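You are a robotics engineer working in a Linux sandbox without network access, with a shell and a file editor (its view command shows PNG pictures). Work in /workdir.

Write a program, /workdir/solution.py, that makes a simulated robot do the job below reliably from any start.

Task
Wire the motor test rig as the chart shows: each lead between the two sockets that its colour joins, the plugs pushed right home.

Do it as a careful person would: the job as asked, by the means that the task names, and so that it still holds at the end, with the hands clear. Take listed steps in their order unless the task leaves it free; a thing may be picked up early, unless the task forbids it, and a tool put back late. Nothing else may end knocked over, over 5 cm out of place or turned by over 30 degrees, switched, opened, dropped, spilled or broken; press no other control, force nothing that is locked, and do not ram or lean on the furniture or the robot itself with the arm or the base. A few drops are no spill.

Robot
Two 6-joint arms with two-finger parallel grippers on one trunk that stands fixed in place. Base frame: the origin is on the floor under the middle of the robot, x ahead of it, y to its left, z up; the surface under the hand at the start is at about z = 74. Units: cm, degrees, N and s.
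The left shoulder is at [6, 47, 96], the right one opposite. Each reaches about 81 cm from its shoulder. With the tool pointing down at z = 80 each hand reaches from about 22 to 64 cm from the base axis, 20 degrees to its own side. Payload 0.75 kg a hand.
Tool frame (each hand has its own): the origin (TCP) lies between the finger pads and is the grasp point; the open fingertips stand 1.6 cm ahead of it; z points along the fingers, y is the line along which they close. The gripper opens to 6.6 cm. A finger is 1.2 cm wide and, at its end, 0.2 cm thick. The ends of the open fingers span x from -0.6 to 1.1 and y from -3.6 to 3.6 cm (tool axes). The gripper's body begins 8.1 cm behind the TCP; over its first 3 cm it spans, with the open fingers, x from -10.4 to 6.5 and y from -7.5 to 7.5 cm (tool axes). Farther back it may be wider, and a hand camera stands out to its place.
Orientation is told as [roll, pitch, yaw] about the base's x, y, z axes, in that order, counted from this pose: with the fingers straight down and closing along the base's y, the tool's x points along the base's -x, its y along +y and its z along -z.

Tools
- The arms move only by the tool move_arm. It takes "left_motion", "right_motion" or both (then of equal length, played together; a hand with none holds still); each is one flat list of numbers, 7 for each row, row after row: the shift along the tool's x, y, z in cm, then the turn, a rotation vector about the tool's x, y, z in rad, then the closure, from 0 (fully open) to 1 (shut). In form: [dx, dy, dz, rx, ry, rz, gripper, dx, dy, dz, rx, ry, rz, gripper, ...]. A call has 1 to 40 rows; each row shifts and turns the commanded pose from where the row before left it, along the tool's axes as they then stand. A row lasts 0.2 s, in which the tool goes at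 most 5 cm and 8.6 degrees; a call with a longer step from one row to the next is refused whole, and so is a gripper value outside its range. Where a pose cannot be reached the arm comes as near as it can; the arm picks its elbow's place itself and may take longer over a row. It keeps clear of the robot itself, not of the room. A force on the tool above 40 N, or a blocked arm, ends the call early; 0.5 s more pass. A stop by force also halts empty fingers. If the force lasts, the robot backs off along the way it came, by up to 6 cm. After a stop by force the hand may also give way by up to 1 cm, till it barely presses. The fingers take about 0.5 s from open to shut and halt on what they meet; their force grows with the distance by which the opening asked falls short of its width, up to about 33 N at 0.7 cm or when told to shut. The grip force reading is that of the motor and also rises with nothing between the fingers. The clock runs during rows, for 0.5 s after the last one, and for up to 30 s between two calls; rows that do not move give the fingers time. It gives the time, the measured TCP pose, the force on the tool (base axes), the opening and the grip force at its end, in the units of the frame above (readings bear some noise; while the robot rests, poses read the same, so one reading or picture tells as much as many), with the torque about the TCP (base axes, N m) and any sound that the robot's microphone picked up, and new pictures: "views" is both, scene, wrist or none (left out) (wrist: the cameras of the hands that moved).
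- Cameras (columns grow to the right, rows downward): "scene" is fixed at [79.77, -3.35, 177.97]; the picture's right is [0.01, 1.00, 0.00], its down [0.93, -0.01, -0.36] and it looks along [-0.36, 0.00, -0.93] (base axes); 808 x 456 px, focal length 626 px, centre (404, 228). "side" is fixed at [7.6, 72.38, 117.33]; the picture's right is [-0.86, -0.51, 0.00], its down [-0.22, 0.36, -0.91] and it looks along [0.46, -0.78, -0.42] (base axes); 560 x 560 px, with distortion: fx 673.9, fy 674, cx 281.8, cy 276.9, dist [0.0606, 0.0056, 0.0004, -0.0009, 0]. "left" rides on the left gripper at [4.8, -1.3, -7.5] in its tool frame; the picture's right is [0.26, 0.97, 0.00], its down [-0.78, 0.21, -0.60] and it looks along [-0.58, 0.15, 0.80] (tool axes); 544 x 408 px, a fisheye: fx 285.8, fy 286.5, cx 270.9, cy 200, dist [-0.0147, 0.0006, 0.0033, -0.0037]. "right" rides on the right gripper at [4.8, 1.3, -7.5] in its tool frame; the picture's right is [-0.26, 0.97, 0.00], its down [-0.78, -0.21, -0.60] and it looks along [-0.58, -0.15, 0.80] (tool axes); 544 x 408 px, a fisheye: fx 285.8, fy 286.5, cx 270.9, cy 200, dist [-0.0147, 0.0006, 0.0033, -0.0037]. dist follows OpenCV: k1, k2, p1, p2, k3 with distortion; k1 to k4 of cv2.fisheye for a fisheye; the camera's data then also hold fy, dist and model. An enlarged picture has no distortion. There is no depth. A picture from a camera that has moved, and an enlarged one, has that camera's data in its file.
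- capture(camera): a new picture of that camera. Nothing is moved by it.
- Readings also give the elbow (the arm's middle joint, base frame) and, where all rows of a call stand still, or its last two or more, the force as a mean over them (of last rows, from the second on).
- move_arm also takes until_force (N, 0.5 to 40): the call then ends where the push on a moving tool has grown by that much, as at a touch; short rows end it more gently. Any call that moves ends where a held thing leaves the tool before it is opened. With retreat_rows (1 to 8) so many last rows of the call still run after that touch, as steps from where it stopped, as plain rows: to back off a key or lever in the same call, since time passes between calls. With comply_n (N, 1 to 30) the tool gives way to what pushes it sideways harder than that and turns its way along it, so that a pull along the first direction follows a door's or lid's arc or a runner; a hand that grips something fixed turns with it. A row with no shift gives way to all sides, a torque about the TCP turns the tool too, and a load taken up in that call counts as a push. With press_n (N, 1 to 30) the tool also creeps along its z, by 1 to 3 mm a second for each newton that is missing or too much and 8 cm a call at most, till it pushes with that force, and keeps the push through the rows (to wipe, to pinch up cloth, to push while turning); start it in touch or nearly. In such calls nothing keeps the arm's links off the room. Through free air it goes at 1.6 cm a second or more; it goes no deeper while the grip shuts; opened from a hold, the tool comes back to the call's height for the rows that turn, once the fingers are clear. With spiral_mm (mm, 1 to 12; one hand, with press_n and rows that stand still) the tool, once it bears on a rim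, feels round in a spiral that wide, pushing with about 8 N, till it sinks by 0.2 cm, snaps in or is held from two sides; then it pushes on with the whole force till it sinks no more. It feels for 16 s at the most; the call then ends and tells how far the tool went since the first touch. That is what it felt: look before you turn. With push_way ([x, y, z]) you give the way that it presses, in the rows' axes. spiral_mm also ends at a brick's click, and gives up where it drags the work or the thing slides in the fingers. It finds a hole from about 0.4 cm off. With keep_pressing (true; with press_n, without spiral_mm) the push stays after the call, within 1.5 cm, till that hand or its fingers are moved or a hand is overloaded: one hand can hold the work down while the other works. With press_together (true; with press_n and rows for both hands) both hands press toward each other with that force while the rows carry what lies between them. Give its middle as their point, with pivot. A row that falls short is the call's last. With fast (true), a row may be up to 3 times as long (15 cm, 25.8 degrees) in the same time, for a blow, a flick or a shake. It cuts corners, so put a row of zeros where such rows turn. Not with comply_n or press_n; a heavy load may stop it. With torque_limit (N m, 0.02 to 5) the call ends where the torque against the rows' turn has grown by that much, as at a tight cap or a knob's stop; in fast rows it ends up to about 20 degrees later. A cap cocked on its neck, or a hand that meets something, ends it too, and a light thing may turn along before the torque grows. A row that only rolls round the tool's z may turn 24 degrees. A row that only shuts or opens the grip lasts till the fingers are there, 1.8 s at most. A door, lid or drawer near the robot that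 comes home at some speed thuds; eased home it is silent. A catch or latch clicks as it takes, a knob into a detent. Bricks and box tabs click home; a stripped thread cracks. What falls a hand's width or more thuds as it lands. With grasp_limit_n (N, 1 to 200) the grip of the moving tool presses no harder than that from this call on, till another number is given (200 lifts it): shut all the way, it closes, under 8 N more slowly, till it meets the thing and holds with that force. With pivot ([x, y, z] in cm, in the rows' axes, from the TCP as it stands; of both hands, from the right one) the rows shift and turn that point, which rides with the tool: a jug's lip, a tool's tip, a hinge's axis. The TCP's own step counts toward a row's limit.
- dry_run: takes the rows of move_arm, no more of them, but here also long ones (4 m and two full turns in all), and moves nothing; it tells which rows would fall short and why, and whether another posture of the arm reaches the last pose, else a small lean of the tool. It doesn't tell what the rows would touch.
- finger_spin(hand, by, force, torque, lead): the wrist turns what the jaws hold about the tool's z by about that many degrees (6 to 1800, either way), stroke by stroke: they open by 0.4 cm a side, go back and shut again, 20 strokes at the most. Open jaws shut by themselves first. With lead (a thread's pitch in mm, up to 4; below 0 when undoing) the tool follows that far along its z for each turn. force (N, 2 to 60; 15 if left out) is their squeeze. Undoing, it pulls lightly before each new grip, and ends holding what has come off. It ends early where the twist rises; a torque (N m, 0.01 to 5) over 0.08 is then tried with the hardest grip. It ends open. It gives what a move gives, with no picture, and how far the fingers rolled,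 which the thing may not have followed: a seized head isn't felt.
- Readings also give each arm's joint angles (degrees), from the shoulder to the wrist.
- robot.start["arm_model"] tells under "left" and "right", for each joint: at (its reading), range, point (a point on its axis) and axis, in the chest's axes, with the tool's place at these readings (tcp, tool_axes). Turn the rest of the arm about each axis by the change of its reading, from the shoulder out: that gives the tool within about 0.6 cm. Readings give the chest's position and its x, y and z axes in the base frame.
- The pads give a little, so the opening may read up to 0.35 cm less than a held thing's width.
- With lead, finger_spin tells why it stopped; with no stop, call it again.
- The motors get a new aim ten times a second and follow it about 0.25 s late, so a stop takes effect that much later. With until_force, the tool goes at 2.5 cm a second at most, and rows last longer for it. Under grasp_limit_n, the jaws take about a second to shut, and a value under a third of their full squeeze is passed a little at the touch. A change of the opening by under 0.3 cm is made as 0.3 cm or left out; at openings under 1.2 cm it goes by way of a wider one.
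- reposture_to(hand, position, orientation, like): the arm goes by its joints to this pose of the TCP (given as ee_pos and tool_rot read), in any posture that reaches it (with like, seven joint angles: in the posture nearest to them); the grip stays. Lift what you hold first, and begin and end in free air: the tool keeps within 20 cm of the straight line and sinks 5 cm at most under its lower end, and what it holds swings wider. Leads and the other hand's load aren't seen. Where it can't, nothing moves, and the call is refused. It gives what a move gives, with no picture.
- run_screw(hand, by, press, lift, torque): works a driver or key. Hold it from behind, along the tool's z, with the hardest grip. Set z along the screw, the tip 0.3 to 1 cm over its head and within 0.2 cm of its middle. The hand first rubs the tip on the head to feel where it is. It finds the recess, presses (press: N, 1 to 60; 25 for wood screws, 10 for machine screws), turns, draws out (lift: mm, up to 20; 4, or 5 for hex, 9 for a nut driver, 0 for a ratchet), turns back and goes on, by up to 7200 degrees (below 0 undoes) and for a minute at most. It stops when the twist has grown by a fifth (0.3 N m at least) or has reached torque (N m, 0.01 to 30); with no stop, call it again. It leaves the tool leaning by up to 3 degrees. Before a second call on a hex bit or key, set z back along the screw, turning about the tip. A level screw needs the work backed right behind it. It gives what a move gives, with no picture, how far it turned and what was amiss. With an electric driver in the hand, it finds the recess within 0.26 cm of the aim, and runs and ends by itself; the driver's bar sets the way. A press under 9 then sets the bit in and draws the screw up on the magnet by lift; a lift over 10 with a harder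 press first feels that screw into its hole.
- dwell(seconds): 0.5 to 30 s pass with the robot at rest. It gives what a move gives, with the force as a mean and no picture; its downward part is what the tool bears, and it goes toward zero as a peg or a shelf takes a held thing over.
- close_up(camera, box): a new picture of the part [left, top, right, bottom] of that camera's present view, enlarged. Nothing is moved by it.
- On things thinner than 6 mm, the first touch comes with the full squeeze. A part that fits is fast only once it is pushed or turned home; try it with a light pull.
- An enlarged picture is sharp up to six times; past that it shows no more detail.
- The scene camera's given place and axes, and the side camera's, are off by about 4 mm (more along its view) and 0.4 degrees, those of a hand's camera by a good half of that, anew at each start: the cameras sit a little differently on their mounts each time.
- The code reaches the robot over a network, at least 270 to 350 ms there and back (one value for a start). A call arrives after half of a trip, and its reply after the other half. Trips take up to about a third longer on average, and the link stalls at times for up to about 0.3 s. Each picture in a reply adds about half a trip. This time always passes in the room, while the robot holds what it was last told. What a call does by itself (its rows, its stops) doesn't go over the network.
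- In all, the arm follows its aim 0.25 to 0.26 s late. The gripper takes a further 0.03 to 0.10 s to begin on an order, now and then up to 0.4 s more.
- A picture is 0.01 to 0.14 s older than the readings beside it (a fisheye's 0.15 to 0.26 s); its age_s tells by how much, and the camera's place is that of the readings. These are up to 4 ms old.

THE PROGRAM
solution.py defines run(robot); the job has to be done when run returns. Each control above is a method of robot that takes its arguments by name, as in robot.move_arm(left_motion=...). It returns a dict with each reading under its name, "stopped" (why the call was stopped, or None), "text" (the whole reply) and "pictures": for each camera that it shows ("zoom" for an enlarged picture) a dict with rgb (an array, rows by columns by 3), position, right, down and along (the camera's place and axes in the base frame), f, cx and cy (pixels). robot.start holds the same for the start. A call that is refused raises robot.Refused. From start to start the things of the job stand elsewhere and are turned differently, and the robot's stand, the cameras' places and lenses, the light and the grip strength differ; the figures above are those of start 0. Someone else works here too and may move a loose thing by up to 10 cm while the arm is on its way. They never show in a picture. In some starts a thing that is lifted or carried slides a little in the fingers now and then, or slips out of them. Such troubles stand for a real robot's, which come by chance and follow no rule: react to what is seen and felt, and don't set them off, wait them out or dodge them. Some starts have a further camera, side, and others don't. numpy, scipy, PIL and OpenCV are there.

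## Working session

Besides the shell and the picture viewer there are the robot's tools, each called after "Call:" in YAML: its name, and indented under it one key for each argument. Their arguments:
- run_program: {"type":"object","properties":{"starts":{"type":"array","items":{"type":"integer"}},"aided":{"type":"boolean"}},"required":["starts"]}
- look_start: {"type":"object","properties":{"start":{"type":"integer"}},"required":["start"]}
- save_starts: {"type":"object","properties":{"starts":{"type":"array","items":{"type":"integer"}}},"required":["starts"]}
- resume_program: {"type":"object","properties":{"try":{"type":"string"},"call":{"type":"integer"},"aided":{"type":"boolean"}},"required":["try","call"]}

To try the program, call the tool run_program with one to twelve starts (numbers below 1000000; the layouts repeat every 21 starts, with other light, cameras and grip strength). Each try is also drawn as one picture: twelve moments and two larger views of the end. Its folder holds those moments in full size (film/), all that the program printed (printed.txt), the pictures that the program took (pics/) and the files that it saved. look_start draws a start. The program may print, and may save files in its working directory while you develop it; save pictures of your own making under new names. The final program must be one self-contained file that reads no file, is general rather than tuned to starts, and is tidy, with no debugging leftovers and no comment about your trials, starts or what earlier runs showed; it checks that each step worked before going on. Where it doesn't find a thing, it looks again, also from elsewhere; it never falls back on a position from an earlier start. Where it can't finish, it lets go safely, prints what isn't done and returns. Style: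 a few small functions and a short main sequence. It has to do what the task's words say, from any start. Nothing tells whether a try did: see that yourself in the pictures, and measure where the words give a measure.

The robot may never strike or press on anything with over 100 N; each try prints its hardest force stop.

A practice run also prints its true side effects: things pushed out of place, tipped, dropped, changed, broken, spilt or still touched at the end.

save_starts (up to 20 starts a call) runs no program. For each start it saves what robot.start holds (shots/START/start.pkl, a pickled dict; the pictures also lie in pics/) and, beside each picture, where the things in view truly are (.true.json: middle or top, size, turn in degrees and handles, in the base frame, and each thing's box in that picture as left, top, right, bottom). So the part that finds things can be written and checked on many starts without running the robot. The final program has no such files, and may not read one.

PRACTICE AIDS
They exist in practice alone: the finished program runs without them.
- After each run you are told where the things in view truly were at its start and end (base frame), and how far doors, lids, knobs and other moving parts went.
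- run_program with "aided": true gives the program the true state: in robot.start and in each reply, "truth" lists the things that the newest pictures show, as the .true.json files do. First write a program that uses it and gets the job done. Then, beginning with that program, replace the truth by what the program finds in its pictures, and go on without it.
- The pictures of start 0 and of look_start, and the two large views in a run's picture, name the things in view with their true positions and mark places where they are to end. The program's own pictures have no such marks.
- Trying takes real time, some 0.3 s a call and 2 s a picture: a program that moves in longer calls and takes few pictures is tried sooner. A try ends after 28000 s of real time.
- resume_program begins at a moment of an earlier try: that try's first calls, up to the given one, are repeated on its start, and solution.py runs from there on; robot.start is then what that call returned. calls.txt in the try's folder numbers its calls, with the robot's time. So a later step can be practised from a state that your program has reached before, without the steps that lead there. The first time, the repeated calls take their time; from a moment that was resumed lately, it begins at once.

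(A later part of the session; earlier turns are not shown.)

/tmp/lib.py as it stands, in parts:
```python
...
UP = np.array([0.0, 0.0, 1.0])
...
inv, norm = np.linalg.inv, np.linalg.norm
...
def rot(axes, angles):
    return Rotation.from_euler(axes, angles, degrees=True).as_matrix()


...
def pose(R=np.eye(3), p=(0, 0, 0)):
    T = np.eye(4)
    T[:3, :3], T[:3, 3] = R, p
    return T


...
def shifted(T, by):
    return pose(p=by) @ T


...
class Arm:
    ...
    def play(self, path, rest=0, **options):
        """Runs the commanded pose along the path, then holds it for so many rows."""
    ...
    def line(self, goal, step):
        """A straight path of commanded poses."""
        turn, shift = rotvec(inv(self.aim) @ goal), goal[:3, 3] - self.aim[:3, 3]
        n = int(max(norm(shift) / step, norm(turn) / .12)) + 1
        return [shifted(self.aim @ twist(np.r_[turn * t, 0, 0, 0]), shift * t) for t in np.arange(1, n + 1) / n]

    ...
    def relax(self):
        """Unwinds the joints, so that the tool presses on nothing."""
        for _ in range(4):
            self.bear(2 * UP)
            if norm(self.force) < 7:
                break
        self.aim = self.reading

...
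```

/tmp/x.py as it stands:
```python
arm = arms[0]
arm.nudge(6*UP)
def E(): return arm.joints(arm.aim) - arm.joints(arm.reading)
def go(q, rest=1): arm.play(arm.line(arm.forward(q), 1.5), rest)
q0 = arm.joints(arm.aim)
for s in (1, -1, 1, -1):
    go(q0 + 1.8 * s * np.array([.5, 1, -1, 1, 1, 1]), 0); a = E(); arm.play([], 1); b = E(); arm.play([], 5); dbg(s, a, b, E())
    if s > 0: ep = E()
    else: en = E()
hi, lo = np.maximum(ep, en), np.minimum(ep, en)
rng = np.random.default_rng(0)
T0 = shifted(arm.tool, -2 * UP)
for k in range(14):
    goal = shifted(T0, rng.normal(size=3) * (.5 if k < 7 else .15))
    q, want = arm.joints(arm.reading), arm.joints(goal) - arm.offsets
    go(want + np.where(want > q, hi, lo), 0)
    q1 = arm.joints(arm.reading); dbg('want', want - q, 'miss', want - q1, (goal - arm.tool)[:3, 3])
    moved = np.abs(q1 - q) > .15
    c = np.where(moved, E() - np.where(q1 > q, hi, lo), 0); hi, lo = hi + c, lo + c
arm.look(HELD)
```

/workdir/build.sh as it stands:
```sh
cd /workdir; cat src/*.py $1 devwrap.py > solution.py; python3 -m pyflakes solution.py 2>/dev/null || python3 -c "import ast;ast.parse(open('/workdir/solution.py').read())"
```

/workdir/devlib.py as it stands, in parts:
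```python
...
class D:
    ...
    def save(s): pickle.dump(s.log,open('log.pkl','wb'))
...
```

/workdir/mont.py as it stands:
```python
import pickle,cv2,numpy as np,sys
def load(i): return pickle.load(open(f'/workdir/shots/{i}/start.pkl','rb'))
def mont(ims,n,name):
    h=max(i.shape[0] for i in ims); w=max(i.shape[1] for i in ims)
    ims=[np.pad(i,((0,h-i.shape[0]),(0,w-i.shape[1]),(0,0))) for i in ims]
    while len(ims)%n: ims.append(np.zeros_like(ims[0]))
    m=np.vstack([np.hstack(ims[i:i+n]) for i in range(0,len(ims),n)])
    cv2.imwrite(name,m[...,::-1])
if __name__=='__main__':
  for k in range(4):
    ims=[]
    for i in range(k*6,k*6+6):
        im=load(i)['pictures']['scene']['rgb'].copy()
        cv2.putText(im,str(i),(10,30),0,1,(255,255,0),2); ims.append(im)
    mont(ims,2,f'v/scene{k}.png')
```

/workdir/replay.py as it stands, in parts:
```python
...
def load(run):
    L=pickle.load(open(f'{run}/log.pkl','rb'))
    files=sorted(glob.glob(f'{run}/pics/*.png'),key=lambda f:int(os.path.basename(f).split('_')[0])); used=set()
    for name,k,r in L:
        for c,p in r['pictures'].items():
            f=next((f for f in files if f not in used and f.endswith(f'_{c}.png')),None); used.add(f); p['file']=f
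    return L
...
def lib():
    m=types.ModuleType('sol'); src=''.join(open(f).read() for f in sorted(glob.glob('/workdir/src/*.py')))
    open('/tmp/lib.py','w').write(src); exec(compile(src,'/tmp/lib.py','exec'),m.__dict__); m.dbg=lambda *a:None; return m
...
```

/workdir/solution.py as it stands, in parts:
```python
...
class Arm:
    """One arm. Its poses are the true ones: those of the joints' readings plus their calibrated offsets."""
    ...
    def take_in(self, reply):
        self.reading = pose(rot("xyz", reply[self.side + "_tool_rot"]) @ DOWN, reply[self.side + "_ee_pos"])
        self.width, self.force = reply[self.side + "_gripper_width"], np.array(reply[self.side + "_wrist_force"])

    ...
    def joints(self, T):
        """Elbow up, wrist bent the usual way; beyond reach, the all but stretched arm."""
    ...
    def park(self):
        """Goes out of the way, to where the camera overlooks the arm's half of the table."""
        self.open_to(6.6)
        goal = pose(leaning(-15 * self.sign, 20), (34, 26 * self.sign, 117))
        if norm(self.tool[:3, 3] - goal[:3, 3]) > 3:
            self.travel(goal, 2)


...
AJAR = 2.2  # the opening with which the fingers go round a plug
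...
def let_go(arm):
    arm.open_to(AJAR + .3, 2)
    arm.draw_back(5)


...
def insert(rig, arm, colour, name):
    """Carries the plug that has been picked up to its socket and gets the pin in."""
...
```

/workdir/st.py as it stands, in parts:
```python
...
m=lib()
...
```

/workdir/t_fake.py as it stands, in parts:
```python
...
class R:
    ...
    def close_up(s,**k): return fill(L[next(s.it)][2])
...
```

```bash
cd /workdir && cat st.py | head -40; cat > t_hook.py <<'E'
from st import *
import pickle
np.set_printoptions(suppress=True,precision=1,linewidth=200)
for run,calls in (('035_start59',range(596,606)),('037_start94',[898,899,900,901,902,915,916,917,918,919,920,921]),('037_start91',[767,768,769]),('038_start118',[835,836,837])):
    L=pickle.load(open(f'runs/{run}/log.pkl','rb'))
    for i in calls:
        if i>=len(L): break
        n,k,r=L[i]
        if n!='move_arm': continue
        s='left' if 'left_motion' in k else 'right'
        R=m.rot('xyz',r[s+'_tool_rot'])@m.DOWN; F=np.array(r[s+'_wrist_force']); M=100*np.array(r[s+'_wrist_torque'])
        f,t=R.T@F,R.T@M; p=np.cross(f,t)/(f@f)
        print(run,i,s,np.array(r[s+'_ee_pos']),'F',F,'f',f,'t',t,'line',p,'w',r[s+'_gripper_width'],(r['stopped'] or '')[:70])
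E
python3 t_hook.py
```

```text
from replay import *
from mont import mont
m=lib()
class Dummy: start={}
def state(L,i):
    r,A=pickle.loads(L[i][2]['_state']); arms=[m.Arm.__new__(m.Arm) for a in A]
    j=max(k for k in range(i+1) if 'left_ee_pos' in L[k][2])
    for arm,a in zip(arms,A): arm.__dict__.update(a); arm.take_in(L[j][2])
    rig=m.Rig(r['T'],arms); rig.__dict__.update(r); return rig
def view(L,i):
    rig=state(L,i); arm=rig.arms[L[i][1]['camera']=='right']
    class R:
        def close_up(s,**k): return fill(L[i][2])
    arm.robot=R(); return rig,arm,arm.look((0,0,1,1))
def draw(v,Ts,col=((255,255,255),(0,255,255))):
    im=v.rgb.copy()
    for T,c in zip(Ts,col):
        p,n=m.outline(v,T,[m.BODY,m.PIN,m.TAIL])
        for q in v.pixels(m.apply(T,p)): cv2.circle(im,tuple(np.int32(q*8)),4,c,-1,shift=3)
    return im
def truth(L,i,col): return [t for t in L[i][2].get('truth',[]) if t['name']==col+' plug']
def overlooks(L): return [i for i in range(3,len(L)) if all(L[j][0]=='close_up' for j in range(i-3,i+1)) and L[i][1]['camera']=='right' and L[i][1]['box']==[252,0,467,120]]
def scene_at(L,i):
    rig=state(L,i); rig.__dict__.setdefault('mishaps',[]); it=iter(range(i-3,i+1))
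    class R:
        def close_up(s,**k): return fill(L[next(it)][2])
    for a in rig.arms: a.robot=R(); a.park=lambda:None
    return rig,m.overlook(rig)
035_start59 596 right [51.1 -2.3 81.4] F [ 3.6  4.3 -3.4] f [1.6 2.5 5.9] t [ 11.4 -14.7  -0.8] line [ 2.   1.6 -1.2] w 1.04 
035_start59 597 right [ 45.6 -15.5  86.6] F [ 1.3 -2.1 -9.2] f [-1.3  0.6  9.4] t [84.8  5.2 57.6] line [-0.1  9.6 -0.7] w 1.02 stopped in row 23 (right hand): the force on the tool passed its limit
035_start59 598 right [ 45.7 -15.4  86.4] F [ 6.8  2.5 -6.6] f [-5.2  6.   5.8] t [71.7 -8.8 43.2] line [ 3.2  6.7 -4. ] w 2.37 
035_start59 599 right [ 46.  -15.3  88.5] F [ -0.3  -5.  -36.2] f [ 1.1  5.  36.2] t [ 256.7 -102.5  135.9] line [ 3.3  6.8 -1. ] w 2.4 
035_start59 600 right [ 46.2 -15.9  88.1] F [  3.5   3.6 -12.3] f [-0.2  8.2 10.5] t [147.6 -52.2  67.4] line [ 6.2  8.8 -6.8] w 5.74 stopped in row 3 (right hand): the force on the tool passed its limit 
035_start59 601 right [ 45.7 -16.7  87.7] F [-5.4 -5.1 -8.7] f [ 3.1 -3.9 10.3] t [ 81.5 -20.3  41.1] line [0.4 5.4 2. ] w 6.54 stopped in row 4 (right hand): the force on the tool passed its limit 
035_start59 602 right [ 45.2 -17.3  87.4] F [-2.3 -1.7 -7.7] f [1.9 0.3 8. ] t [ 38.8 -23.   30.7] line [ 2.9  3.7 -0.8] w 6.56 stopped in row 4 (right hand): the force on the tool passed its limit 
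035_start59 603 right [ 44.9 -17.7  87.8] F [-4.  -3.7 -9.3] f [ 2.4 -1.4 10.4] t [ 60.3 -34.4  43.7] line [2.5 4.5 0. ] w 6.58 stopped in row 4 (right hand): the force on the tool passed its limit 
037_start94 898 left [52.1 14.  79.7] F [ 0.4 -2.1  3.2] f [-2.2  0.1 -3.1] t [ 5.4 14.1 -1.6] line [ 3.  -1.4 -2.1] w 0.27 
037_start94 899 left [41.9 18.1 88.7] F [ 6.1 -8.3 -5.3] f [-8.9  4.8  5.6] t [-20.9 -34.    2.2] line [ 1.5 -0.7  3. ] w 0.23 stopped in row 14 (left hand): the force on the tool passed its limit 
037_start94 900 left [52.5 15.5 80.8] F [ 0.  -0.9  2.7] f [-1.   0.4 -2.6] t [-1.6 24.5 -4.1] line [ 7.8 -0.  -2.9] w 0.23 
037_start94 901 left [49.9 14.7 86.2] F [ 5.6 -5.4 -3.4] f [-7.4 -1.4  4. ] t [  1.9 -23.1   2.4] line [1.2 0.4 2.4] w 0.23 
037_start94 902 left [49.8 14.4 86.2] F [-0.3 -0.2 -2.5] f [ 0.3 -1.3  2.2] t [-10.6  22.3   1.6] line [-7.9 -3.7 -0.9] w 0.23 
037_start94 915 left [36.1  8.9 81.2] F [-5.2 11.3  1.3] f [11.3 -0.2  5.3] t [ -0.  -24.6  -6.1] line [ 0.8  0.4 -1.8] w 2.47 
037_start94 916 left [37.9 11.2 92.3] F [-0.6  2.6 -5.9] f [ 0.1 -2.   6.1] t [ 12.6 -39.1  24.3] line [4.5 1.8 0.5] w 6.57 stopped in row 8 (left hand): the force on the tool passed its limit a
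037_start94 917 left [36.5  8.8 82.4] F [ 0.3 -1.2  3.2] f [ 0.4  1.6 -3. ] t [-12.5  21.1  -2.7] line [5.  3.3 2.5] w 6.57 
037_start94 918 left [35.3  5.4 86. ] F [-4.2 10.6  1.2] f [10.2  0.6  5.3] t [  8.4 -25.    5.7] line [ 1.  -0.1 -2. ] w 6.57 
037_start94 919 left [38.5  9.2 93.2] F [-2.2  3.8 -4. ] f [ 2.6 -1.7  5. ] t [  2.8 -23.8   8. ] line [ 3.  -0.2 -1.6] w 6.57 stopped in row 7 (left hand): the force on the tool passed its limit a
037_start94 920 left [35.2  5.2 87.1] F [-3.6  5.6  2.2] f [6.9 0.2 1.3] t [-5.7 21.1 -2.3] line [-0.6  0.2  3. ] w 6.57 
037_start94 921 left [35.2  5.  87. ] F [-4.2  8.7  1. ] f [8.9 0.  4. ] t [  5.6 -25.6   0.1] line [ 1.1  0.2 -2.4] w 6.57 
037_start91 767 left [52.4  7.1 79.8] F [-3.1  1.4  2.8] f [ 2.  -0.3 -3.9] t [ -0.7 -20.5   5.5] line [-4.2 -0.4 -2.1] w 0.0 
037_start91 768 left [53.   6.6 80. ] F [ 8.3 -8.4  1.9] f [-11.4  -2.8   2.5] t [ 0.4 22.3 -4.2] line [-0.3 -0.3 -1.8] w 0.05 stopped in row 6 (left hand): the force on the tool passed its limit a
037_start91 769 left [52.2  7.2 84.3] F [ 1.3 -1.5 -5.5] f [ 0.1 -0.7  5.8] t [ -1.1 -24.1   5.2] line [ 4.  -0.2 -0.1] w 0.0 
038_start118 835 left [51.9  6.2 79.7] F [-2.  -0.3  3.7] f [ 0.2 -0.9 -4.1] t [0.8 9.2 0.7] line [ 2.1 -0.2  0.1] w 2.21 
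038_start118 836 left [51.7  6.2 80.8] F [-3.2  2.4  2. ] f [ 2.7 -2.4 -2.6] t [10.4 16.4  2.8] line [ 1.8 -1.7  3.5] w 2.21 stopped in row 5 (left hand): the force on the tool passed its limit a
038_start118 837 left [ 34.6  26.1 116.8] F [ 5.9 -4.7  4.4] f [-8.1 -2.7 -1.8] t [  1.3 -11.5   4.5] line [-0.4  0.4  1.3] w 6.59 
```

Call:
save_starts:
  starts: [155]

```text
shots/155: start.pkl, pics/000_scene.true.json, pics/000_right.true.json, pics/000_left.true.json, pics/000_side.true.json
```

```bash
cd /workdir && cat > mk_x.py <<'E'
import pickle,sys,os,numpy as np
from replay import *
m=lib()
class R: start=pickle.load(open('shots/155/start.pkl','rb'))
A=[{k:v for k,v in m.Arm(R,s).__dict__.items() if k!='robot'} for s in ('left','right')]
head=f'''
import pickle
def _arms(robot):
    arms=[]
    for a in pickle.loads({pickle.dumps(A)!r}):
        arm=Arm.__new__(Arm); arm.__dict__.update(a,robot=robot); arm.take_in(robot.start); arm.aim=arm.reading; arms.append(arm)
    return arms
def _say(robot,arm,tag,pic=False):
    r=robot.log[-1][2] if 'left_ee_pos' in robot.log[-1][2] else robot.log[-2][2]
    R=arm.reading[:3,:3]; t=R.T@(100*np.array(r[arm.side+'_wrist_torque']))
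    print(tag,len(robot.log)-1,arm.reading[:3,3].round(1),'q',arm.joints(arm.reading).round(),'F',arm.force,'f',(R.T@arm.force).round(1),'t',t.round(),(r['stopped'] or '')[:60])
    if pic: robot.close_up(camera='scene',box=[300,90,560,350])
'''
open('/tmp/x.py','w').write(head+open(sys.argv[1]).read())
os.system('sh build.sh /tmp/x.py')
E
cat > x_hook.py <<'E'
def run(robot):
    arm=_arms(robot)[0]; arm.grip=1-AJAR/6.6
    _say(robot,arm,'start',1)
    let_go(arm); _say(robot,arm,'let go',1)
    arm.retrace=lambda path:None
    try: arm.park()
    except Setback as e: print(e)
    _say(robot,arm,'parked',1)
E
python3 mk_x.py x_hook.py; python3 - <<'E'
import sys; sys.path.insert(0,'/workdir')
import importlib.util
s=importlib.util.spec_from_file_location('s','/workdir/solution.py'); m=importlib.util.module_from_spec(s); s.loader.exec_module(m); print('ok')
E
```

```text
ok
```

Call:
resume_program:
  try: "042_start155"
  call: 170

```text
start 155: the program ran to its end; ended at 316 s after 6 calls; force stops 1, the hardest at 40 N; side effects: rig yellow lead is still touched; picture: runs/044_start155/film.png
truly, at the start (base frame, cm): red lead middle [47.2, 37.2, 74.2]; red plug middle [36.7, 33.3, 74.6], turned -59.0 degrees; red plug middle [38.8, 29.7, 74.6], turned -59.0 degrees; yellow lead middle [63.0, 27.8, 74.2]; yellow plug middle [52.5, 31.7, 74.6], turned -100.0 degrees; yellow plug middle [51.8, 27.5, 74.6], turned -100.0 degrees; green lead middle [60.5, 21.6, 74.2]; green plug middle [49.6, 24.2, 74.6], turned -92.0 degrees; green plug middle [49.4, 20.0, 74.6], turned -92.0 degrees; blue lead middle [49.8, -23.4, 74.2]; blue plug middle [39.1, -20.0, 74.6], turned -97.0 degrees; blue plug middle [38.6, -24.2, 74.6], turned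 -97.0 degrees; black lead middle [63.8, -39.7, 74.2]; black plug middle [55.2, -32.6, 74.6], turned -119.0 degrees; black plug middle [53.2, -36.3, 74.6], turned -119.0 degrees
truly, at the end (base frame, cm): red lead middle [47.2, 37.2, 74.2]; red plug middle [36.7, 33.3, 74.6], turned -59.0 degrees; red plug middle [38.8, 29.7, 74.6], turned -59.0 degrees; yellow lead middle [45.2, -1.8, 88.1]; yellow plug middle [54.0, -5.0, 79.3], turned -170.0 degrees; yellow plug middle [44.6, 5.6, 79.3], turned -178.0 degrees; green lead middle [60.5, 21.6, 74.2]; green plug middle [49.6, 24.0, 74.6], turned -92.0 degrees; green plug middle [49.4, 20.0, 74.6], turned -92.0 degrees; blue lead middle [49.8, -23.4, 74.2]; blue plug middle [39.1, -20.0, 74.6], turned -97.0 degrees; blue plug middle [38.6, -24.2, 74.6], turned -97.0 degrees; black lead middle [63.8, -39.7, 74.2]; black plug middle [55.2, -32.6, 74.6], turned -119.0 degrees; black plug middle [53.2, -36.3, 74.6], turned -119.0 degrees; wiring chart middle [82.7, -8.4, 87.3], turned -91.0 degrees
start 0 [54.2 -4.1 80.9] q [-52.  59.  55.  44.  27. -59.] F [ 0.8 -2.1 -0.4] f [-0.8 -1.5  1.5] t [-17.  16. -10.] 
let go 3 [50.8 -2.2 83. ] q [-53.  50.  69.  53.  25. -69.] F [  6.7 -10.2  -4.4] f [-3.7 -6.2 10.8] t [-22.  10.  -5.] 
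stopped in row 6 (left hand): the force on the tool passed its limit at 40 N (the readings are from after the stop); the commanded pose is now the measured one
parked 5 [50.8  0.5 85.1] q [-52.  46.  69.  39.  34. -54.] F [-2.1  2.7  0.1] f [ 2.2  1.6 -2. ] t [-17.  19.  -3.] stopped in row 6 (left hand): the force on the tool passed i
```

```bash
cd /workdir && ls runs/044_start155/pics runs/044_start155/film; cat > zm.py <<'E'
import sys,glob
from PIL import Image
fs=sorted(glob.glob(f'runs/{sys.argv[1]}/pics/*zoom.png'))[-int(sys.argv[2]):]
W=Image.new('RGB',(450*min(3,len(fs)),450*((len(fs)+2)//3)))
for k,f in enumerate(fs): W.paste(Image.open(f).convert('RGB').resize((450,450),Image.LANCZOS),(k%3*450,k//3*450))
W.save('v/a.png')
E
python3 zm.py 044_start155 3
```

```text
runs/044_start155/film:
00_0s.png
01_21s.png
02_48s.png
03_67s.png
04_83s.png
05_104s.png
06_130s.png
07_163s.png
08_194s.png
09_233s.png
10_276s.png
11_316s.png

runs/044_start155/pics:
205_zoom.json
205_zoom.png
208_zoom.json
208_zoom.png
210_zoom.json
210_zoom.png
```

View /workdir/v/a.png

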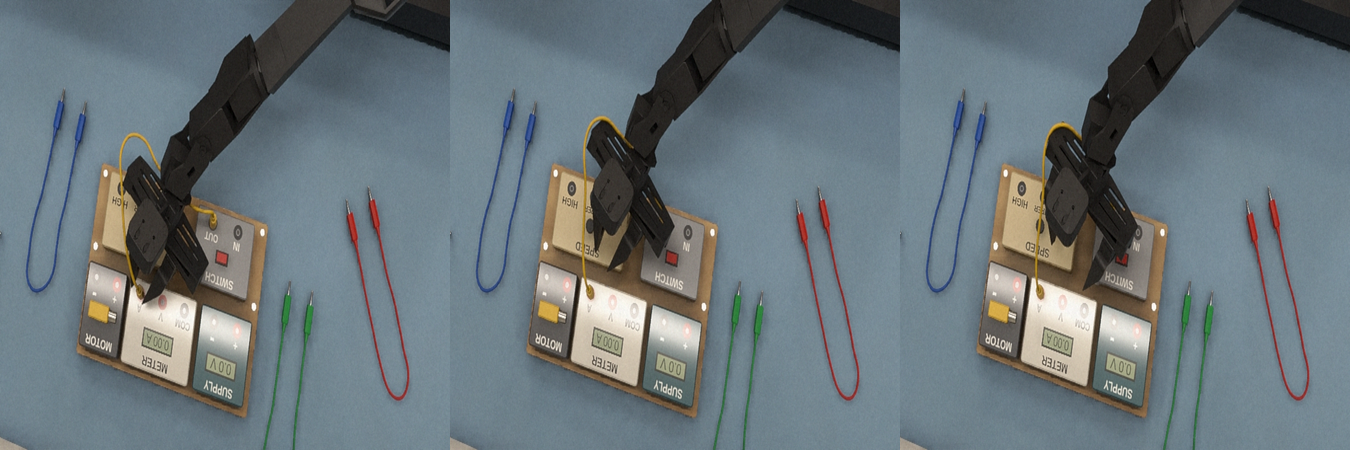

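```bash
cd /workdir && cat > x_hook.py <<'E'
def run(robot):
    arm=_arms(robot)[0]; arm.grip=1-AJAR/6.6
    let_go(arm)
    try: arm.park()
    except Setback as e: print(e)
    _say(robot,arm,'parked',1)
    for k in range(26):
        r=robot.log[-1][2] if 'left_ee_pos' in robot.log[-1][2] else robot.log[-2][2]
        t=arm.reading[:3,:3].T@(100*np.array(r[arm.side+'_wrist_torque']))
        if arm.reading[2,3]>102: break
        if norm(arm.force)<18: arm.play(arm.line(shifted(arm.aim,1.5*UP),.8)); tag='up'
        else: arm.play(arm.line(arm.aim@pose(rot('Z',25*np.sign(t[2]))),1)); tag='roll'
        _say(robot,arm,tag,k%4==3)
    try: arm.park()
    except Setback as e: print(e)
    _say(robot,arm,'parked',1)
E
python3 mk_x.py x_hook.py
```

```text
(no output)
```

Call:
resume_program:
  try: "042_start155"
  call: 170

```text
start 155: the program ran to its end; ended at 368 s after 42 calls; force stops 3, the hardest at 40 N; side effects: rig yellow lead is still touched; picture: runs/045_start155/film.png
truly, at the start (base frame, cm): red lead middle [47.2, 37.2, 74.2]; red plug middle [36.7, 33.3, 74.6], turned -59.0 degrees; red plug middle [38.8, 29.7, 74.6], turned -59.0 degrees; yellow lead middle [63.0, 27.8, 74.2]; yellow plug middle [52.5, 31.7, 74.6], turned -100.0 degrees; yellow plug middle [51.8, 27.5, 74.6], turned -100.0 degrees; green lead middle [60.5, 21.6, 74.2]; green plug middle [49.6, 24.2, 74.6], turned -92.0 degrees; green plug middle [49.4, 20.0, 74.6], turned -92.0 degrees; blue lead middle [49.8, -23.4, 74.2]; blue plug middle [39.1, -20.0, 74.6], turned -97.0 degrees; blue plug middle [38.6, -24.2, 74.6], turned -97.0 degrees; black lead middle [63.8, -39.7, 74.2]; black plug middle [55.2, -32.6, 74.6], turned -119.0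 degrees; black plug middle [53.2, -36.3, 74.6], turned -119.0 degrees
truly, at the end (base frame, cm): red lead middle [47.2, 37.2, 74.2]; red plug middle [36.7, 33.3, 74.6], turned -59.0 degrees; red plug middle [38.8, 29.7, 74.6], turned -59.0 degrees; yellow lead middle [43.7, 2.3, 86.7]; yellow plug middle [53.8, -5.0, 79.4], turned 173.0 degrees; yellow plug middle [44.5, 5.6, 79.5], turned 176.0 degrees; green lead middle [60.5, 21.6, 74.2]; green plug middle [49.6, 24.0, 74.6], turned -92.0 degrees; green plug middle [49.4, 20.0, 74.6], turned -92.0 degrees; blue lead middle [49.8, -23.4, 74.2]; blue plug middle [39.1, -20.0, 74.6], turned -97.0 degrees; blue plug middle [38.6, -24.2, 74.6], turned -97.0 degrees; black lead middle [63.8, -39.7, 74.2]; black plug middle [55.2, -32.6, 74.6], turned -119.0 degrees; black plug middle [53.2, -36.3, 74.6], turned -119.0 degrees; wiring chart middle [82.7, -8.4, 87.3], turned -91.0 degrees
ll 17 [49.   4.8 85.9] q [-52.  38.  83.  47.  31. -88.] F [ 16.1 -12.1 -19.7] f [ 1.3 -6.8 27.3] t [  8. -62.   5.] 
roll 18 [49.   4.8 85.9] q [-52.  38.  83.  47.  31. -65.] F [ 16.3 -12.7 -18.7] f [-2.5 -7.2 26.8] t [-73. -24. -17.] 
roll 19 [49.1  4.8 86. ] q [-52.  37.  84.  48.  31. -89.] F [ 17.8 -13.6 -18.8] f [-0.2 -8.3 28.1] t [-11. -66.   8.] 
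roll 20 [49.1  4.9 86. ] q [-52.  37.  83.  47.  31. -65.] F [ 16.3 -11.3 -18.2] f [-2.2 -5.8 26.2] t [-71. -25. -22.] 
roll 22 [49.1  4.9 86.1] q [-52.  37.  83.  47.  31. -88.] F [ 16.4 -11.5 -19.8] f [ 1.2 -6.1 27.5] t [ -5. -76.   8.] 
roll 23 [49.2  4.9 86.2] q [-52.  37.  83.  47.  31. -66.] F [ 15.4 -12.3 -19.2] f [-1.1 -7.2 26.5] t [-78. -34. -22.] 
roll 24 [49.2  4.9 86.2] q [-52.  37.  83.  47.  31. -88.] F [ 11.7  -3.9 -19.3] f [ 3.7  0.9 22.6] t [ 33. -88.   9.] 
roll 25 [49.2  5.  86.3] q [-51.  37.  83.  47.  31. -65.] F [ 12.   -5.9 -18. ] f [ 2.2 -2.3 22.2] t [-52. -55. -16.] 
roll 27 [49.2  5.  86.3] q [-51.  37.  83.  47.  31. -88.] F [ 15.4  -8.1 -20.4] f [ 2.1 -2.7 26.6] t [ 21. -87.  13.] 
roll 28 [49.2  5.  86.4] q [-51.  37.  83.  47.  31. -65.] F [ 15.5 -10.6 -18.7] f [-1.  -5.5 25.9] t [-79. -49. -16.] 
roll 29 [49.2  5.  86.4] q [-51.  37.  83.  47.  31. -87.] F [ 13.3  -6.  -20.3] f [ 3.3 -0.8 24.8] t [ 24. -90.  10.] 
roll 30 [49.3  5.  86.4] q [-51.  37.  83.  47.  31. -65.] F [ 14.6  -8.6 -17.7] f [-0.5 -3.9 24.2] t [-83. -47. -14.] 
roll 32 [49.2  5.1 86.4] q [-51.  37.  83.  47.  32. -88.] F [  9.7  -2.3 -18.3] f [ 4.5  2.2 20.2] t [ 36. -97.   9.] 
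roll 33 [49.2  5.1 86.5] q [-51.  37.  83.  46.  31. -65.] F [ 12.5  -7.1 -18.7] f [ 2.  -3.2 23.3] t [-79. -53. -17.] 
roll 34 [49.3  5.1 86.5] q [-51.  37.  83.  47.  32. -87.] F [ 12.2  -4.7 -19.6] f [ 3.7  0.2 23.3] t [   5. -101.   22.] 
roll 35 [49.3  5.1 86.6] q [-51.  37.  83.  47.  31. -65.] F [ 13.9  -6.7 -18.1] f [ 0.7 -2.4 23.7] t [-77. -62. -13.] 
roll 37 [49.4  5.  86.7] q [-51.  37.  83.  47.  31. -87.] F [ 13.   -6.7 -20.4] f [ 3.8 -1.4 24.8] t [   5. -113.   22.] 
roll 38 [49.4  5.1 86.7] q [-51.  37.  83.  47.  31. -65.] F [ 10.2  -3.  -18.7] f [ 4.8 -0.2 21. ] t [-44. -79. -19.] 
stopped in row 3 (left hand): the force on the tool passed its limit at 40 N (the readings are from after the stop); the commanded pose is now the measured one
parked 41 [48.6  8.2 84.2] q [-50.  36.  88.  46.  33. -67.] F [ 0.3  1.8 -1.7] f [1.3 1.7 1.3] t [-59.  16. -20.] stopped in row 6 (left hand): the force on the tool passed i
```

```bash
cd /workdir; head -16 runs/045_start155/printed.txt | cut -c1-170; python3 zm.py 045_start155 8
```

```text
stopped in row 6 (left hand): the force on the tool passed its limit at 40 N (the readings are from after the stop); the commanded pose is now the measured one
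parked 5 [47.5  2.8 83.7] q [-54.  40.  86.  60.  26. -78.] F [ 23.5 -21.8 -22.6] f [ -5.5 -11.3  37.2] t [ 11.  -5. -11.] 
roll 7 [48.   3.2 83.8] q [ -53.   40.   86.   59.   26. -103.] F [1.1 0.5 0.1] f [-0.9  0.5  0.5] t [-8. -8.  0.] 
up 8 [47.7  3.5 83.5] q [ -53.   40.   86.   56.   27. -100.] F [ 4.6 -2.5 -7.7] f [ 1.8 -0.1  9.1] t [28. -4.  5.] 
up 9 [48.1  4.  84.4] q [-53.  39.  85.  53.  28. -96.] F [ 4.9 -1.8 -9.9] f [ 2.8  1.  10.8] t [ 27. -14.   7.] 
up 10 [48.5  4.5 85.1] q [-52.  38.  85.  50.  29. -92.] F [  7.9  -2.2 -15.2] f [ 3.9  1.8 16.7] t [ 32. -37.   9.] 
up 12 [48.6  4.6 85.3] q [-52.  38.  84.  47.  31. -89.] F [ 11.7  -6.1 -19.9] f [ 4.1 -1.  23.5] t [ 33. -40.   8.] 
roll 13 [48.8  4.8 85.6] q [-52.  38.  83.  47.  31. -65.] F [ 14.2  -8.7 -20. ] f [ 0.9 -4.2 25.7] t [-43. -24. -10.] 
roll 14 [48.9  4.8 85.7] q [-52.  38.  83.  47.  31. -88.] F [ 14.6 -10.1 -19. ] f [ 1.8 -5.1 25.4] t [ 20. -59.  17.] 
roll 15 [49.   4.8 85.8] q [-52.  38.  83.  47.  31. -65.] F [ 16.7 -12.7 -18.5] f [-2.9 -7.  26.9] t [-61. -18. -15.] 
roll 17 [49.   4.8 85.9] q [-52.  38.  83.  47.  31. -88.] F [ 16.1 -12.1 -19.7] f [ 1.3 -6.8 27.3] t [  8. -62.   5.] 
roll 18 [49.   4.8 85.9] q [-52.  38.  83.  47.  31. -65.] F [ 16.3 -12.7 -18.7] f [-2.5 -7.2 26.8] t [-73. -24. -17.] 
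roll 19 [49.1  4.8 86. ] q [-52.  37.  84.  48.  31. -89.] F [ 17.8 -13.6 -18.8] f [-0.2 -8.3 28.1] t [-11. -66.   8.] 
roll 20 [49.1  4.9 86. ] q [-52.  37.  83.  47.  31. -65.] F [ 16.3 -11.3 -18.2] f [-2.2 -5.8 26.2] t [-71. -25. -22.] 
roll 22 [49.1  4.9 86.1] q [-52.  37.  83.  47.  31. -88.] F [ 16.4 -11.5 -19.8] f [ 1.2 -6.1 27.5] t [ -5. -76.   8.] 
roll 23 [49.2  4.9 86.2] q [-52.  37.  83.  47.  31. -66.] F [ 15.4 -12.3 -19.2] f [-1.1 -7.2 26.5] t [-78. -34. -22.] 
```

View /workdir/v/a.png

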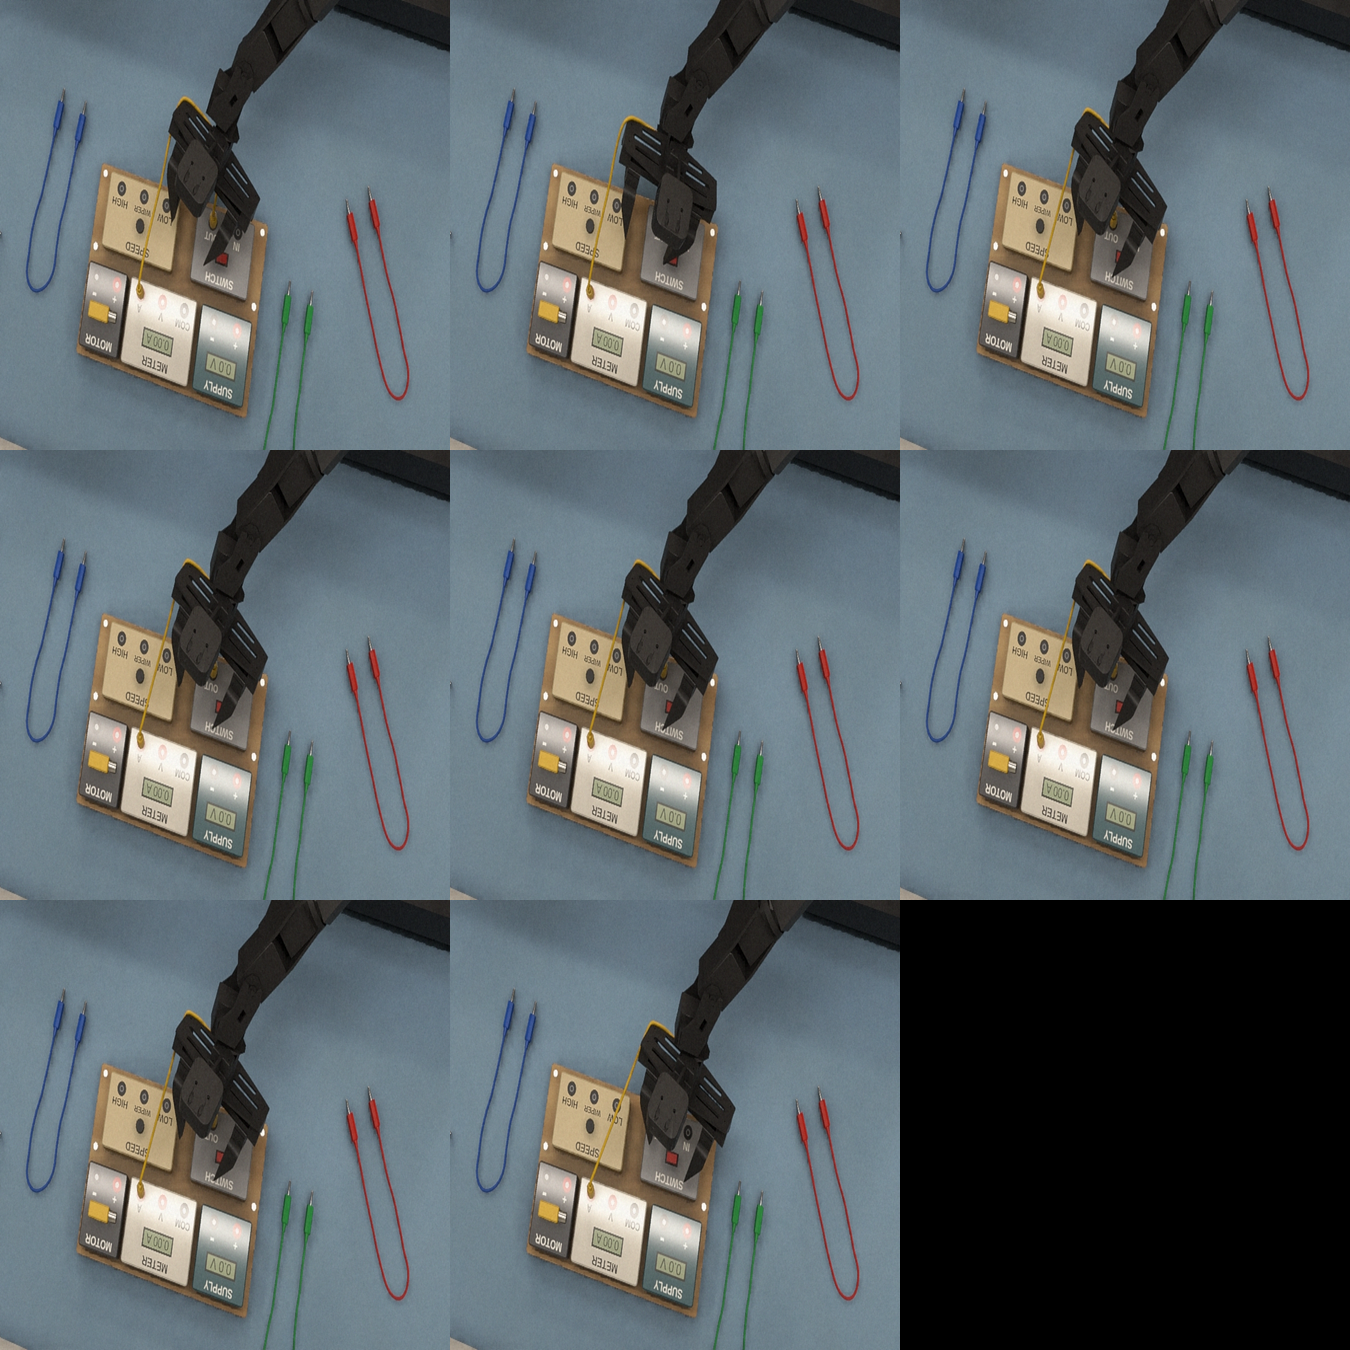

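```bash
cd /workdir && cat > x_hook.py <<'E'
def run(robot):
    arm=_arms(robot)[0]; arm.grip=1-AJAR/6.6
    let_go(arm)
    try: arm.park()
    except Setback as e: print(e)
    _say(robot,arm,'parked',1)
    start=arm.reading.copy(); start[2,3]=88; start[0,3]=58
    for roll in (0,80,-80):
        arm.aim=arm.reading
        arm.play(arm.line(start,1)); _say(robot,arm,'forward',1)
        arm.play(arm.line(start@pose(rot('Z',roll)),1)); _say(robot,arm,f'rolled {roll}',roll!=0)
        arm.play(arm.line(shifted(arm.aim,16*UP),1),until_force=22); _say(robot,arm,'up',1)
        if not arm.stopped: break
    try: arm.park()
    except Setback as e: print(e)
    _say(robot,arm,'parked',1)
E
python3 mk_x.py x_hook.py
```

```text
(no output)
```

Call:
resume_program:
  try: "042_start155"
  call: 170

```text
start 155: the program ran to its end; ended at 336 s after 13 calls; force stops 1, the hardest at 40 N; side effects: none; picture: runs/046_start155/film.png
truly, at the start (base frame, cm): red lead middle [47.2, 37.2, 74.2]; red plug middle [36.7, 33.3, 74.6], turned -59.0 degrees; red plug middle [38.8, 29.7, 74.6], turned -59.0 degrees; yellow lead middle [63.0, 27.8, 74.2]; yellow plug middle [52.5, 31.7, 74.6], turned -100.0 degrees; yellow plug middle [51.8, 27.5, 74.6], turned -100.0 degrees; green lead middle [60.5, 21.6, 74.2]; green plug middle [49.6, 24.2, 74.6], turned -92.0 degrees; green plug middle [49.4, 20.0, 74.6], turned -92.0 degrees; blue lead middle [49.8, -23.4, 74.2]; blue plug middle [39.1, -20.0, 74.6], turned -97.0 degrees; blue plug middle [38.6, -24.2, 74.6], turned -97.0 degrees; black lead middle [63.8, -39.7, 74.2]; black plug middle [55.2, -32.6, 74.6], turned -119.0 degrees; black plug middle [53.2, -36.3, 74.6], turned -119.0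 degrees
truly, at the end (base frame, cm): red lead middle [47.2, 37.2, 74.2]; red plug middle [36.7, 33.3, 74.6], turned -59.0 degrees; red plug middle [38.8, 29.7, 74.6], turned -59.0 degrees; yellow lead middle [43.5, -8.4, 78.6]; yellow plug middle [54.0, -5.0, 79.3], turned -171.0 degrees; yellow plug middle [40.0, 1.8, 74.7], turned -123.0 degrees; green lead middle [60.5, 21.6, 74.2]; green plug middle [49.6, 24.0, 74.6], turned -92.0 degrees; green plug middle [49.4, 20.0, 74.6], turned -92.0 degrees; blue lead middle [49.8, -23.4, 74.2]; blue plug middle [39.1, -20.0, 74.6], turned -97.0 degrees; blue plug middle [38.6, -24.2, 74.6], turned -97.0 degrees; black lead middle [63.8, -39.7, 74.2]; black plug middle [55.2, -32.6, 74.6], turned -119.0 degrees; black plug middle [53.2, -36.3, 74.6], turned -119.0 degrees
stopped in row 6 (left hand): the force on the tool passed its limit at 40 N (the readings are from after the stop); the commanded pose is now the measured one
parked 5 [47.5  2.8 83.6] q [-54.  40.  86.  59.  26. -78.] F [ 23.4 -21.7 -22.8] f [ -5.3 -11.   37.3] t [ 11.  -6. -10.] 
forward 7 [55.8  0.1 93.7] q [-48.  43.  60.  29.  33. -40.] F [-8.2  9.1  0. ] f [ 7.4  4.4 -8.7] t [ 10. -22.   3.] 
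rolled 0 9 [55.8  0.1 93.8] q [-48.  43.  60.  29.  33. -39.] F [-7.4  7.8  0. ] f [ 6.6  3.6 -7.7] t [  4. -13.   6.] 
up 10 [ 55.3   0.9 108.5] q [-48.  41.  35.  18.  59. -24.] F [-4.6  4.4 -4.5] f [ 7.4  1.9 -1.5] t [  2. -21.   1.] 
parked 12 [ 34.1  26.2 117.5] q [-41. -11.  83.   9.  89. -25.] F [ 5.5 -4.8  3.6] f [-7.4 -3.2 -1. ] t [  3. -22.   1.]
```

```bash
cd /workdir && python3 zm.py 046_start155 4
```

```text
(no output)
```

View /workdir/v/a.png

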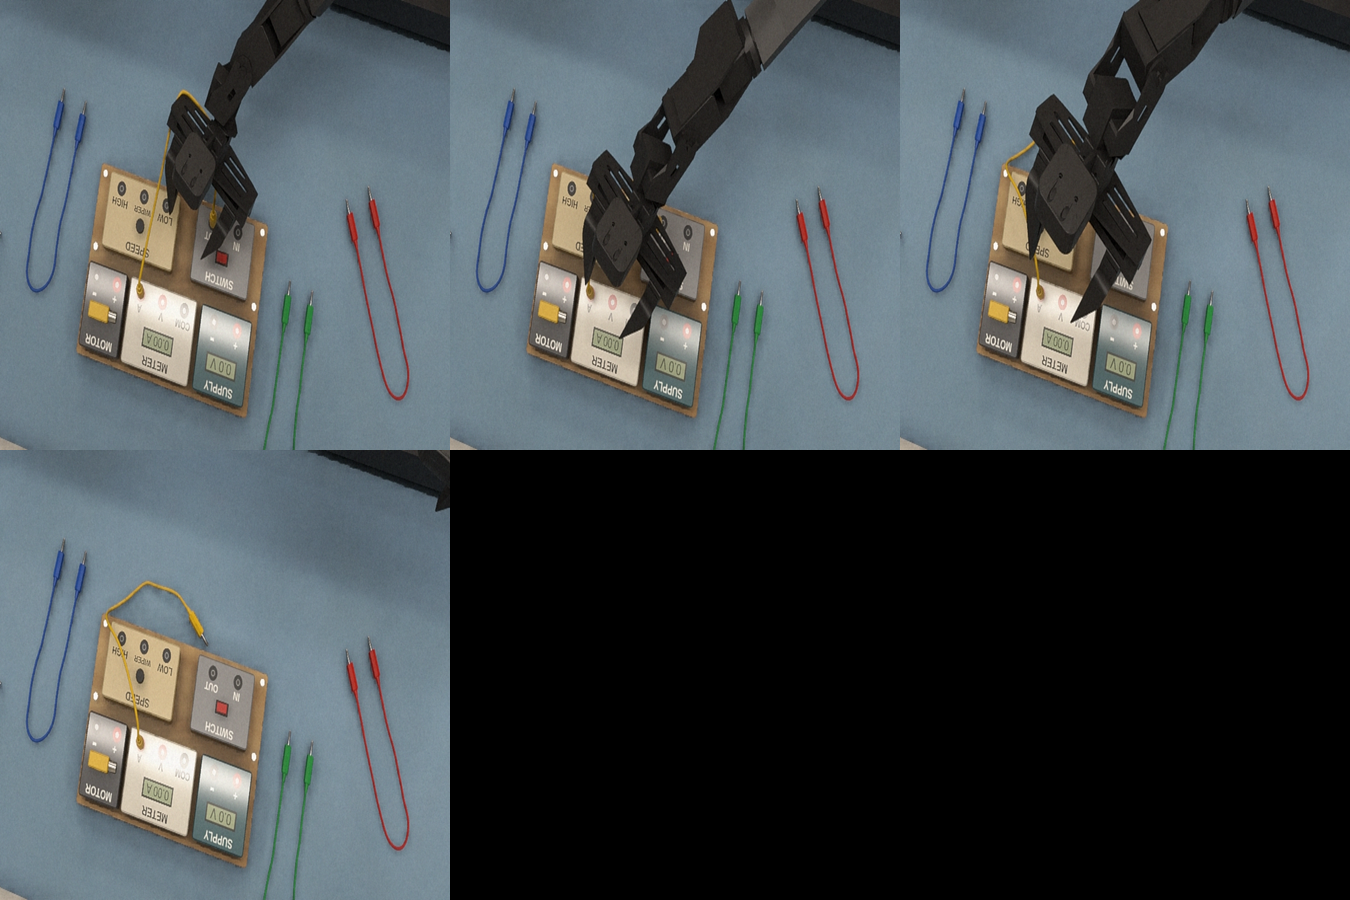

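```bash
cd /workdir && cat > x_hook.py <<'E'
def run(robot):
    arm=_arms(robot)[0]; arm.grip=1-AJAR/6.6
    let_go(arm)
    try: arm.park()
    except Setback as e: print(e)
    arm.relax()
    _say(robot,arm,'parked',1)
    start=arm.reading.copy(); start[2,3]=86; start[0,3]=58
    for roll in (0,80,-80):
        arm.aim=arm.reading
        arm.play(arm.line(start,1)); _say(robot,arm,'forward',1)
        arm.play(arm.line(start@pose(rot('Z',roll)),1)); _say(robot,arm,f'rolled {roll}',roll!=0)
        arm.play(arm.line(shifted(arm.aim,18*UP),1),until_force=22); _say(robot,arm,'up',1)
        if not arm.stopped: break
    try: arm.park()
    except Setback as e: print(e)
    _say(robot,arm,'parked',1)
E
python3 mk_x.py x_hook.py
```

```text
(no output)
```

Call:
resume_program:
  try: "042_start155"
  call: 170

```text
start 155: the program ran to its end; ended at 357 s after 28 calls; force stops 3, the hardest at 40 N; side effects: rig yellow lead is still touched; picture: runs/047_start155/film.png
truly, at the start (base frame, cm): red lead middle [47.2, 37.2, 74.2]; red plug middle [36.7, 33.3, 74.6], turned -59.0 degrees; red plug middle [38.8, 29.7, 74.6], turned -59.0 degrees; yellow lead middle [63.0, 27.8, 74.2]; yellow plug middle [52.5, 31.7, 74.6], turned -100.0 degrees; yellow plug middle [51.8, 27.5, 74.6], turned -100.0 degrees; green lead middle [60.5, 21.6, 74.2]; green plug middle [49.6, 24.2, 74.6], turned -92.0 degrees; green plug middle [49.4, 20.0, 74.6], turned -92.0 degrees; blue lead middle [49.8, -23.4, 74.2]; blue plug middle [39.1, -20.0, 74.6], turned -97.0 degrees; blue plug middle [38.6, -24.2, 74.6], turned -97.0 degrees; black lead middle [63.8, -39.7, 74.2]; black plug middle [55.2, -32.6, 74.6], turned -119.0 degrees; black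 plug middle [53.2, -36.3, 74.6], turned -119.0 degrees
truly, at the end (base frame, cm): red lead middle [47.2, 37.2, 74.2]; red plug middle [36.7, 33.3, 74.6], turned -59.0 degrees; red plug middle [38.8, 29.7, 74.6], turned -59.0 degrees; yellow lead middle [48.9, 1.7, 89.4]; yellow plug middle [54.0, -5.0, 79.3], turned 178.0 degrees; yellow plug middle [44.6, 5.6, 79.4], turned -176.0 degrees; green lead middle [60.5, 21.6, 74.2]; green plug middle [49.6, 24.0, 74.6], turned -92.0 degrees; green plug middle [49.4, 20.0, 74.6], turned -92.0 degrees; blue lead middle [49.8, -23.4, 74.2]; blue plug middle [39.1, -20.0, 74.6], turned -97.0 degrees; blue plug middle [38.6, -24.2, 74.6], turned -97.0 degrees; black lead middle [63.8, -39.7, 74.2]; black plug middle [55.2, -32.6, 74.6], turned -119.0 degrees; black plug middle [53.2, -36.3, 74.6], turned -119.0 degrees; wiring chart middle [82.7, -8.4, 87.3], turned -91.0 degrees
stopped in row 6 (left hand): the force on the tool passed its limit at 40 N (the readings are from after the stop); the commanded pose is now the measured one
parked 6 [47.6  3.  82.3] q [-53.  41.  86.  59.  25. -78.] F [-2.6  3.6  3.3] f [ 0.5  2.3 -5. ] t [-27.   9.  -9.] 
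forward 8 [57.1  2.4 85.6] q [-46.  50.  61.  31.  31. -42.] F [-9.2  8.9  0.1] f [ 8.7  4.3 -8.3] t [  9. -33.   1.] 
rolled 0 10 [57.2  2.4 85.6] q [-46.  50.  60.  30.  31. -41.] F [-9.9  9.   0.7] f [ 8.8  4.1 -9.3] t [  7. -32.   6.] 
up 11 [56.6  3.  87.2] q [-46.  50.  56.  24.  41. -32.] F [-1.4  1.2 -1.8] f [2.5 0.4 0.3] t [-36.  -3.   1.] stopped in row 9 (left hand): the force on the tool changed 
forward 13 [58.1  2.6 87. ] q [-45.  50.  59.  30.  32. -41.] F [-0.2  0.3  2.6] f [-1.6  0.2 -2. ] t [-13.  17.  -8.] 
rolled 80 15 [55.   0.2 84.8] q [-48.  51.  61.  30.  31.  31.] F [-8.5 -1.1 -9.6] f [ -1.2 -12.6   2.1] t [-130.   17. -106.] 
up 17 [54.2  0.5 84.5] q [-48.  51.  59.  26.  36.  33.] F [ 0.6 -1.1 -4.2] f [-0.2 -2.   3.9] t [-47.  30. -53.] stopped in row 6 (left hand): the force on the tool changed 
forward 19 [58.1  3.1 85.2] q [-45.  51.  60.  30.  31. -38.] F [ 2.3 -3.2 -1.6] f [-1.5 -2.   3.5] t [-10.  20.  -5.] 
rolled -80 21 [56.6  2.1 84.3] q [ -46.   52.   60.   30.   32. -114.] F [-2.3 -2.4 -9.9] f [5.4 6.1 6.5] t [-13. -51.  64.] 
up 23 [55.6  2.6 84.2] q [ -46.   52.   57.   25.   40. -108.] F [-1.5  0.9 -3. ] f [1.  3.  1.4] t [ 22. -25.  13.] stopped in row 8 (left hand): the force on the tool changed 
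stopped in row 5 (left hand): the force on the tool passed its limit at 40 N (the readings are from after the stop); the commanded pose is now the measured one
parked 27 [52.1  4.3 83.1] q [ -48.   47.   67.   25.   40. -109.] F [-3.9  4.  -0.9] f [-0.3  5.3 -1.9] t [-28.  -6.  -1.] stopped in row 8 (left hand): the force on the tool passed i
```

```bash
cd /workdir && python3 zm.py 047_start155 9
```

```text
(no output)
```

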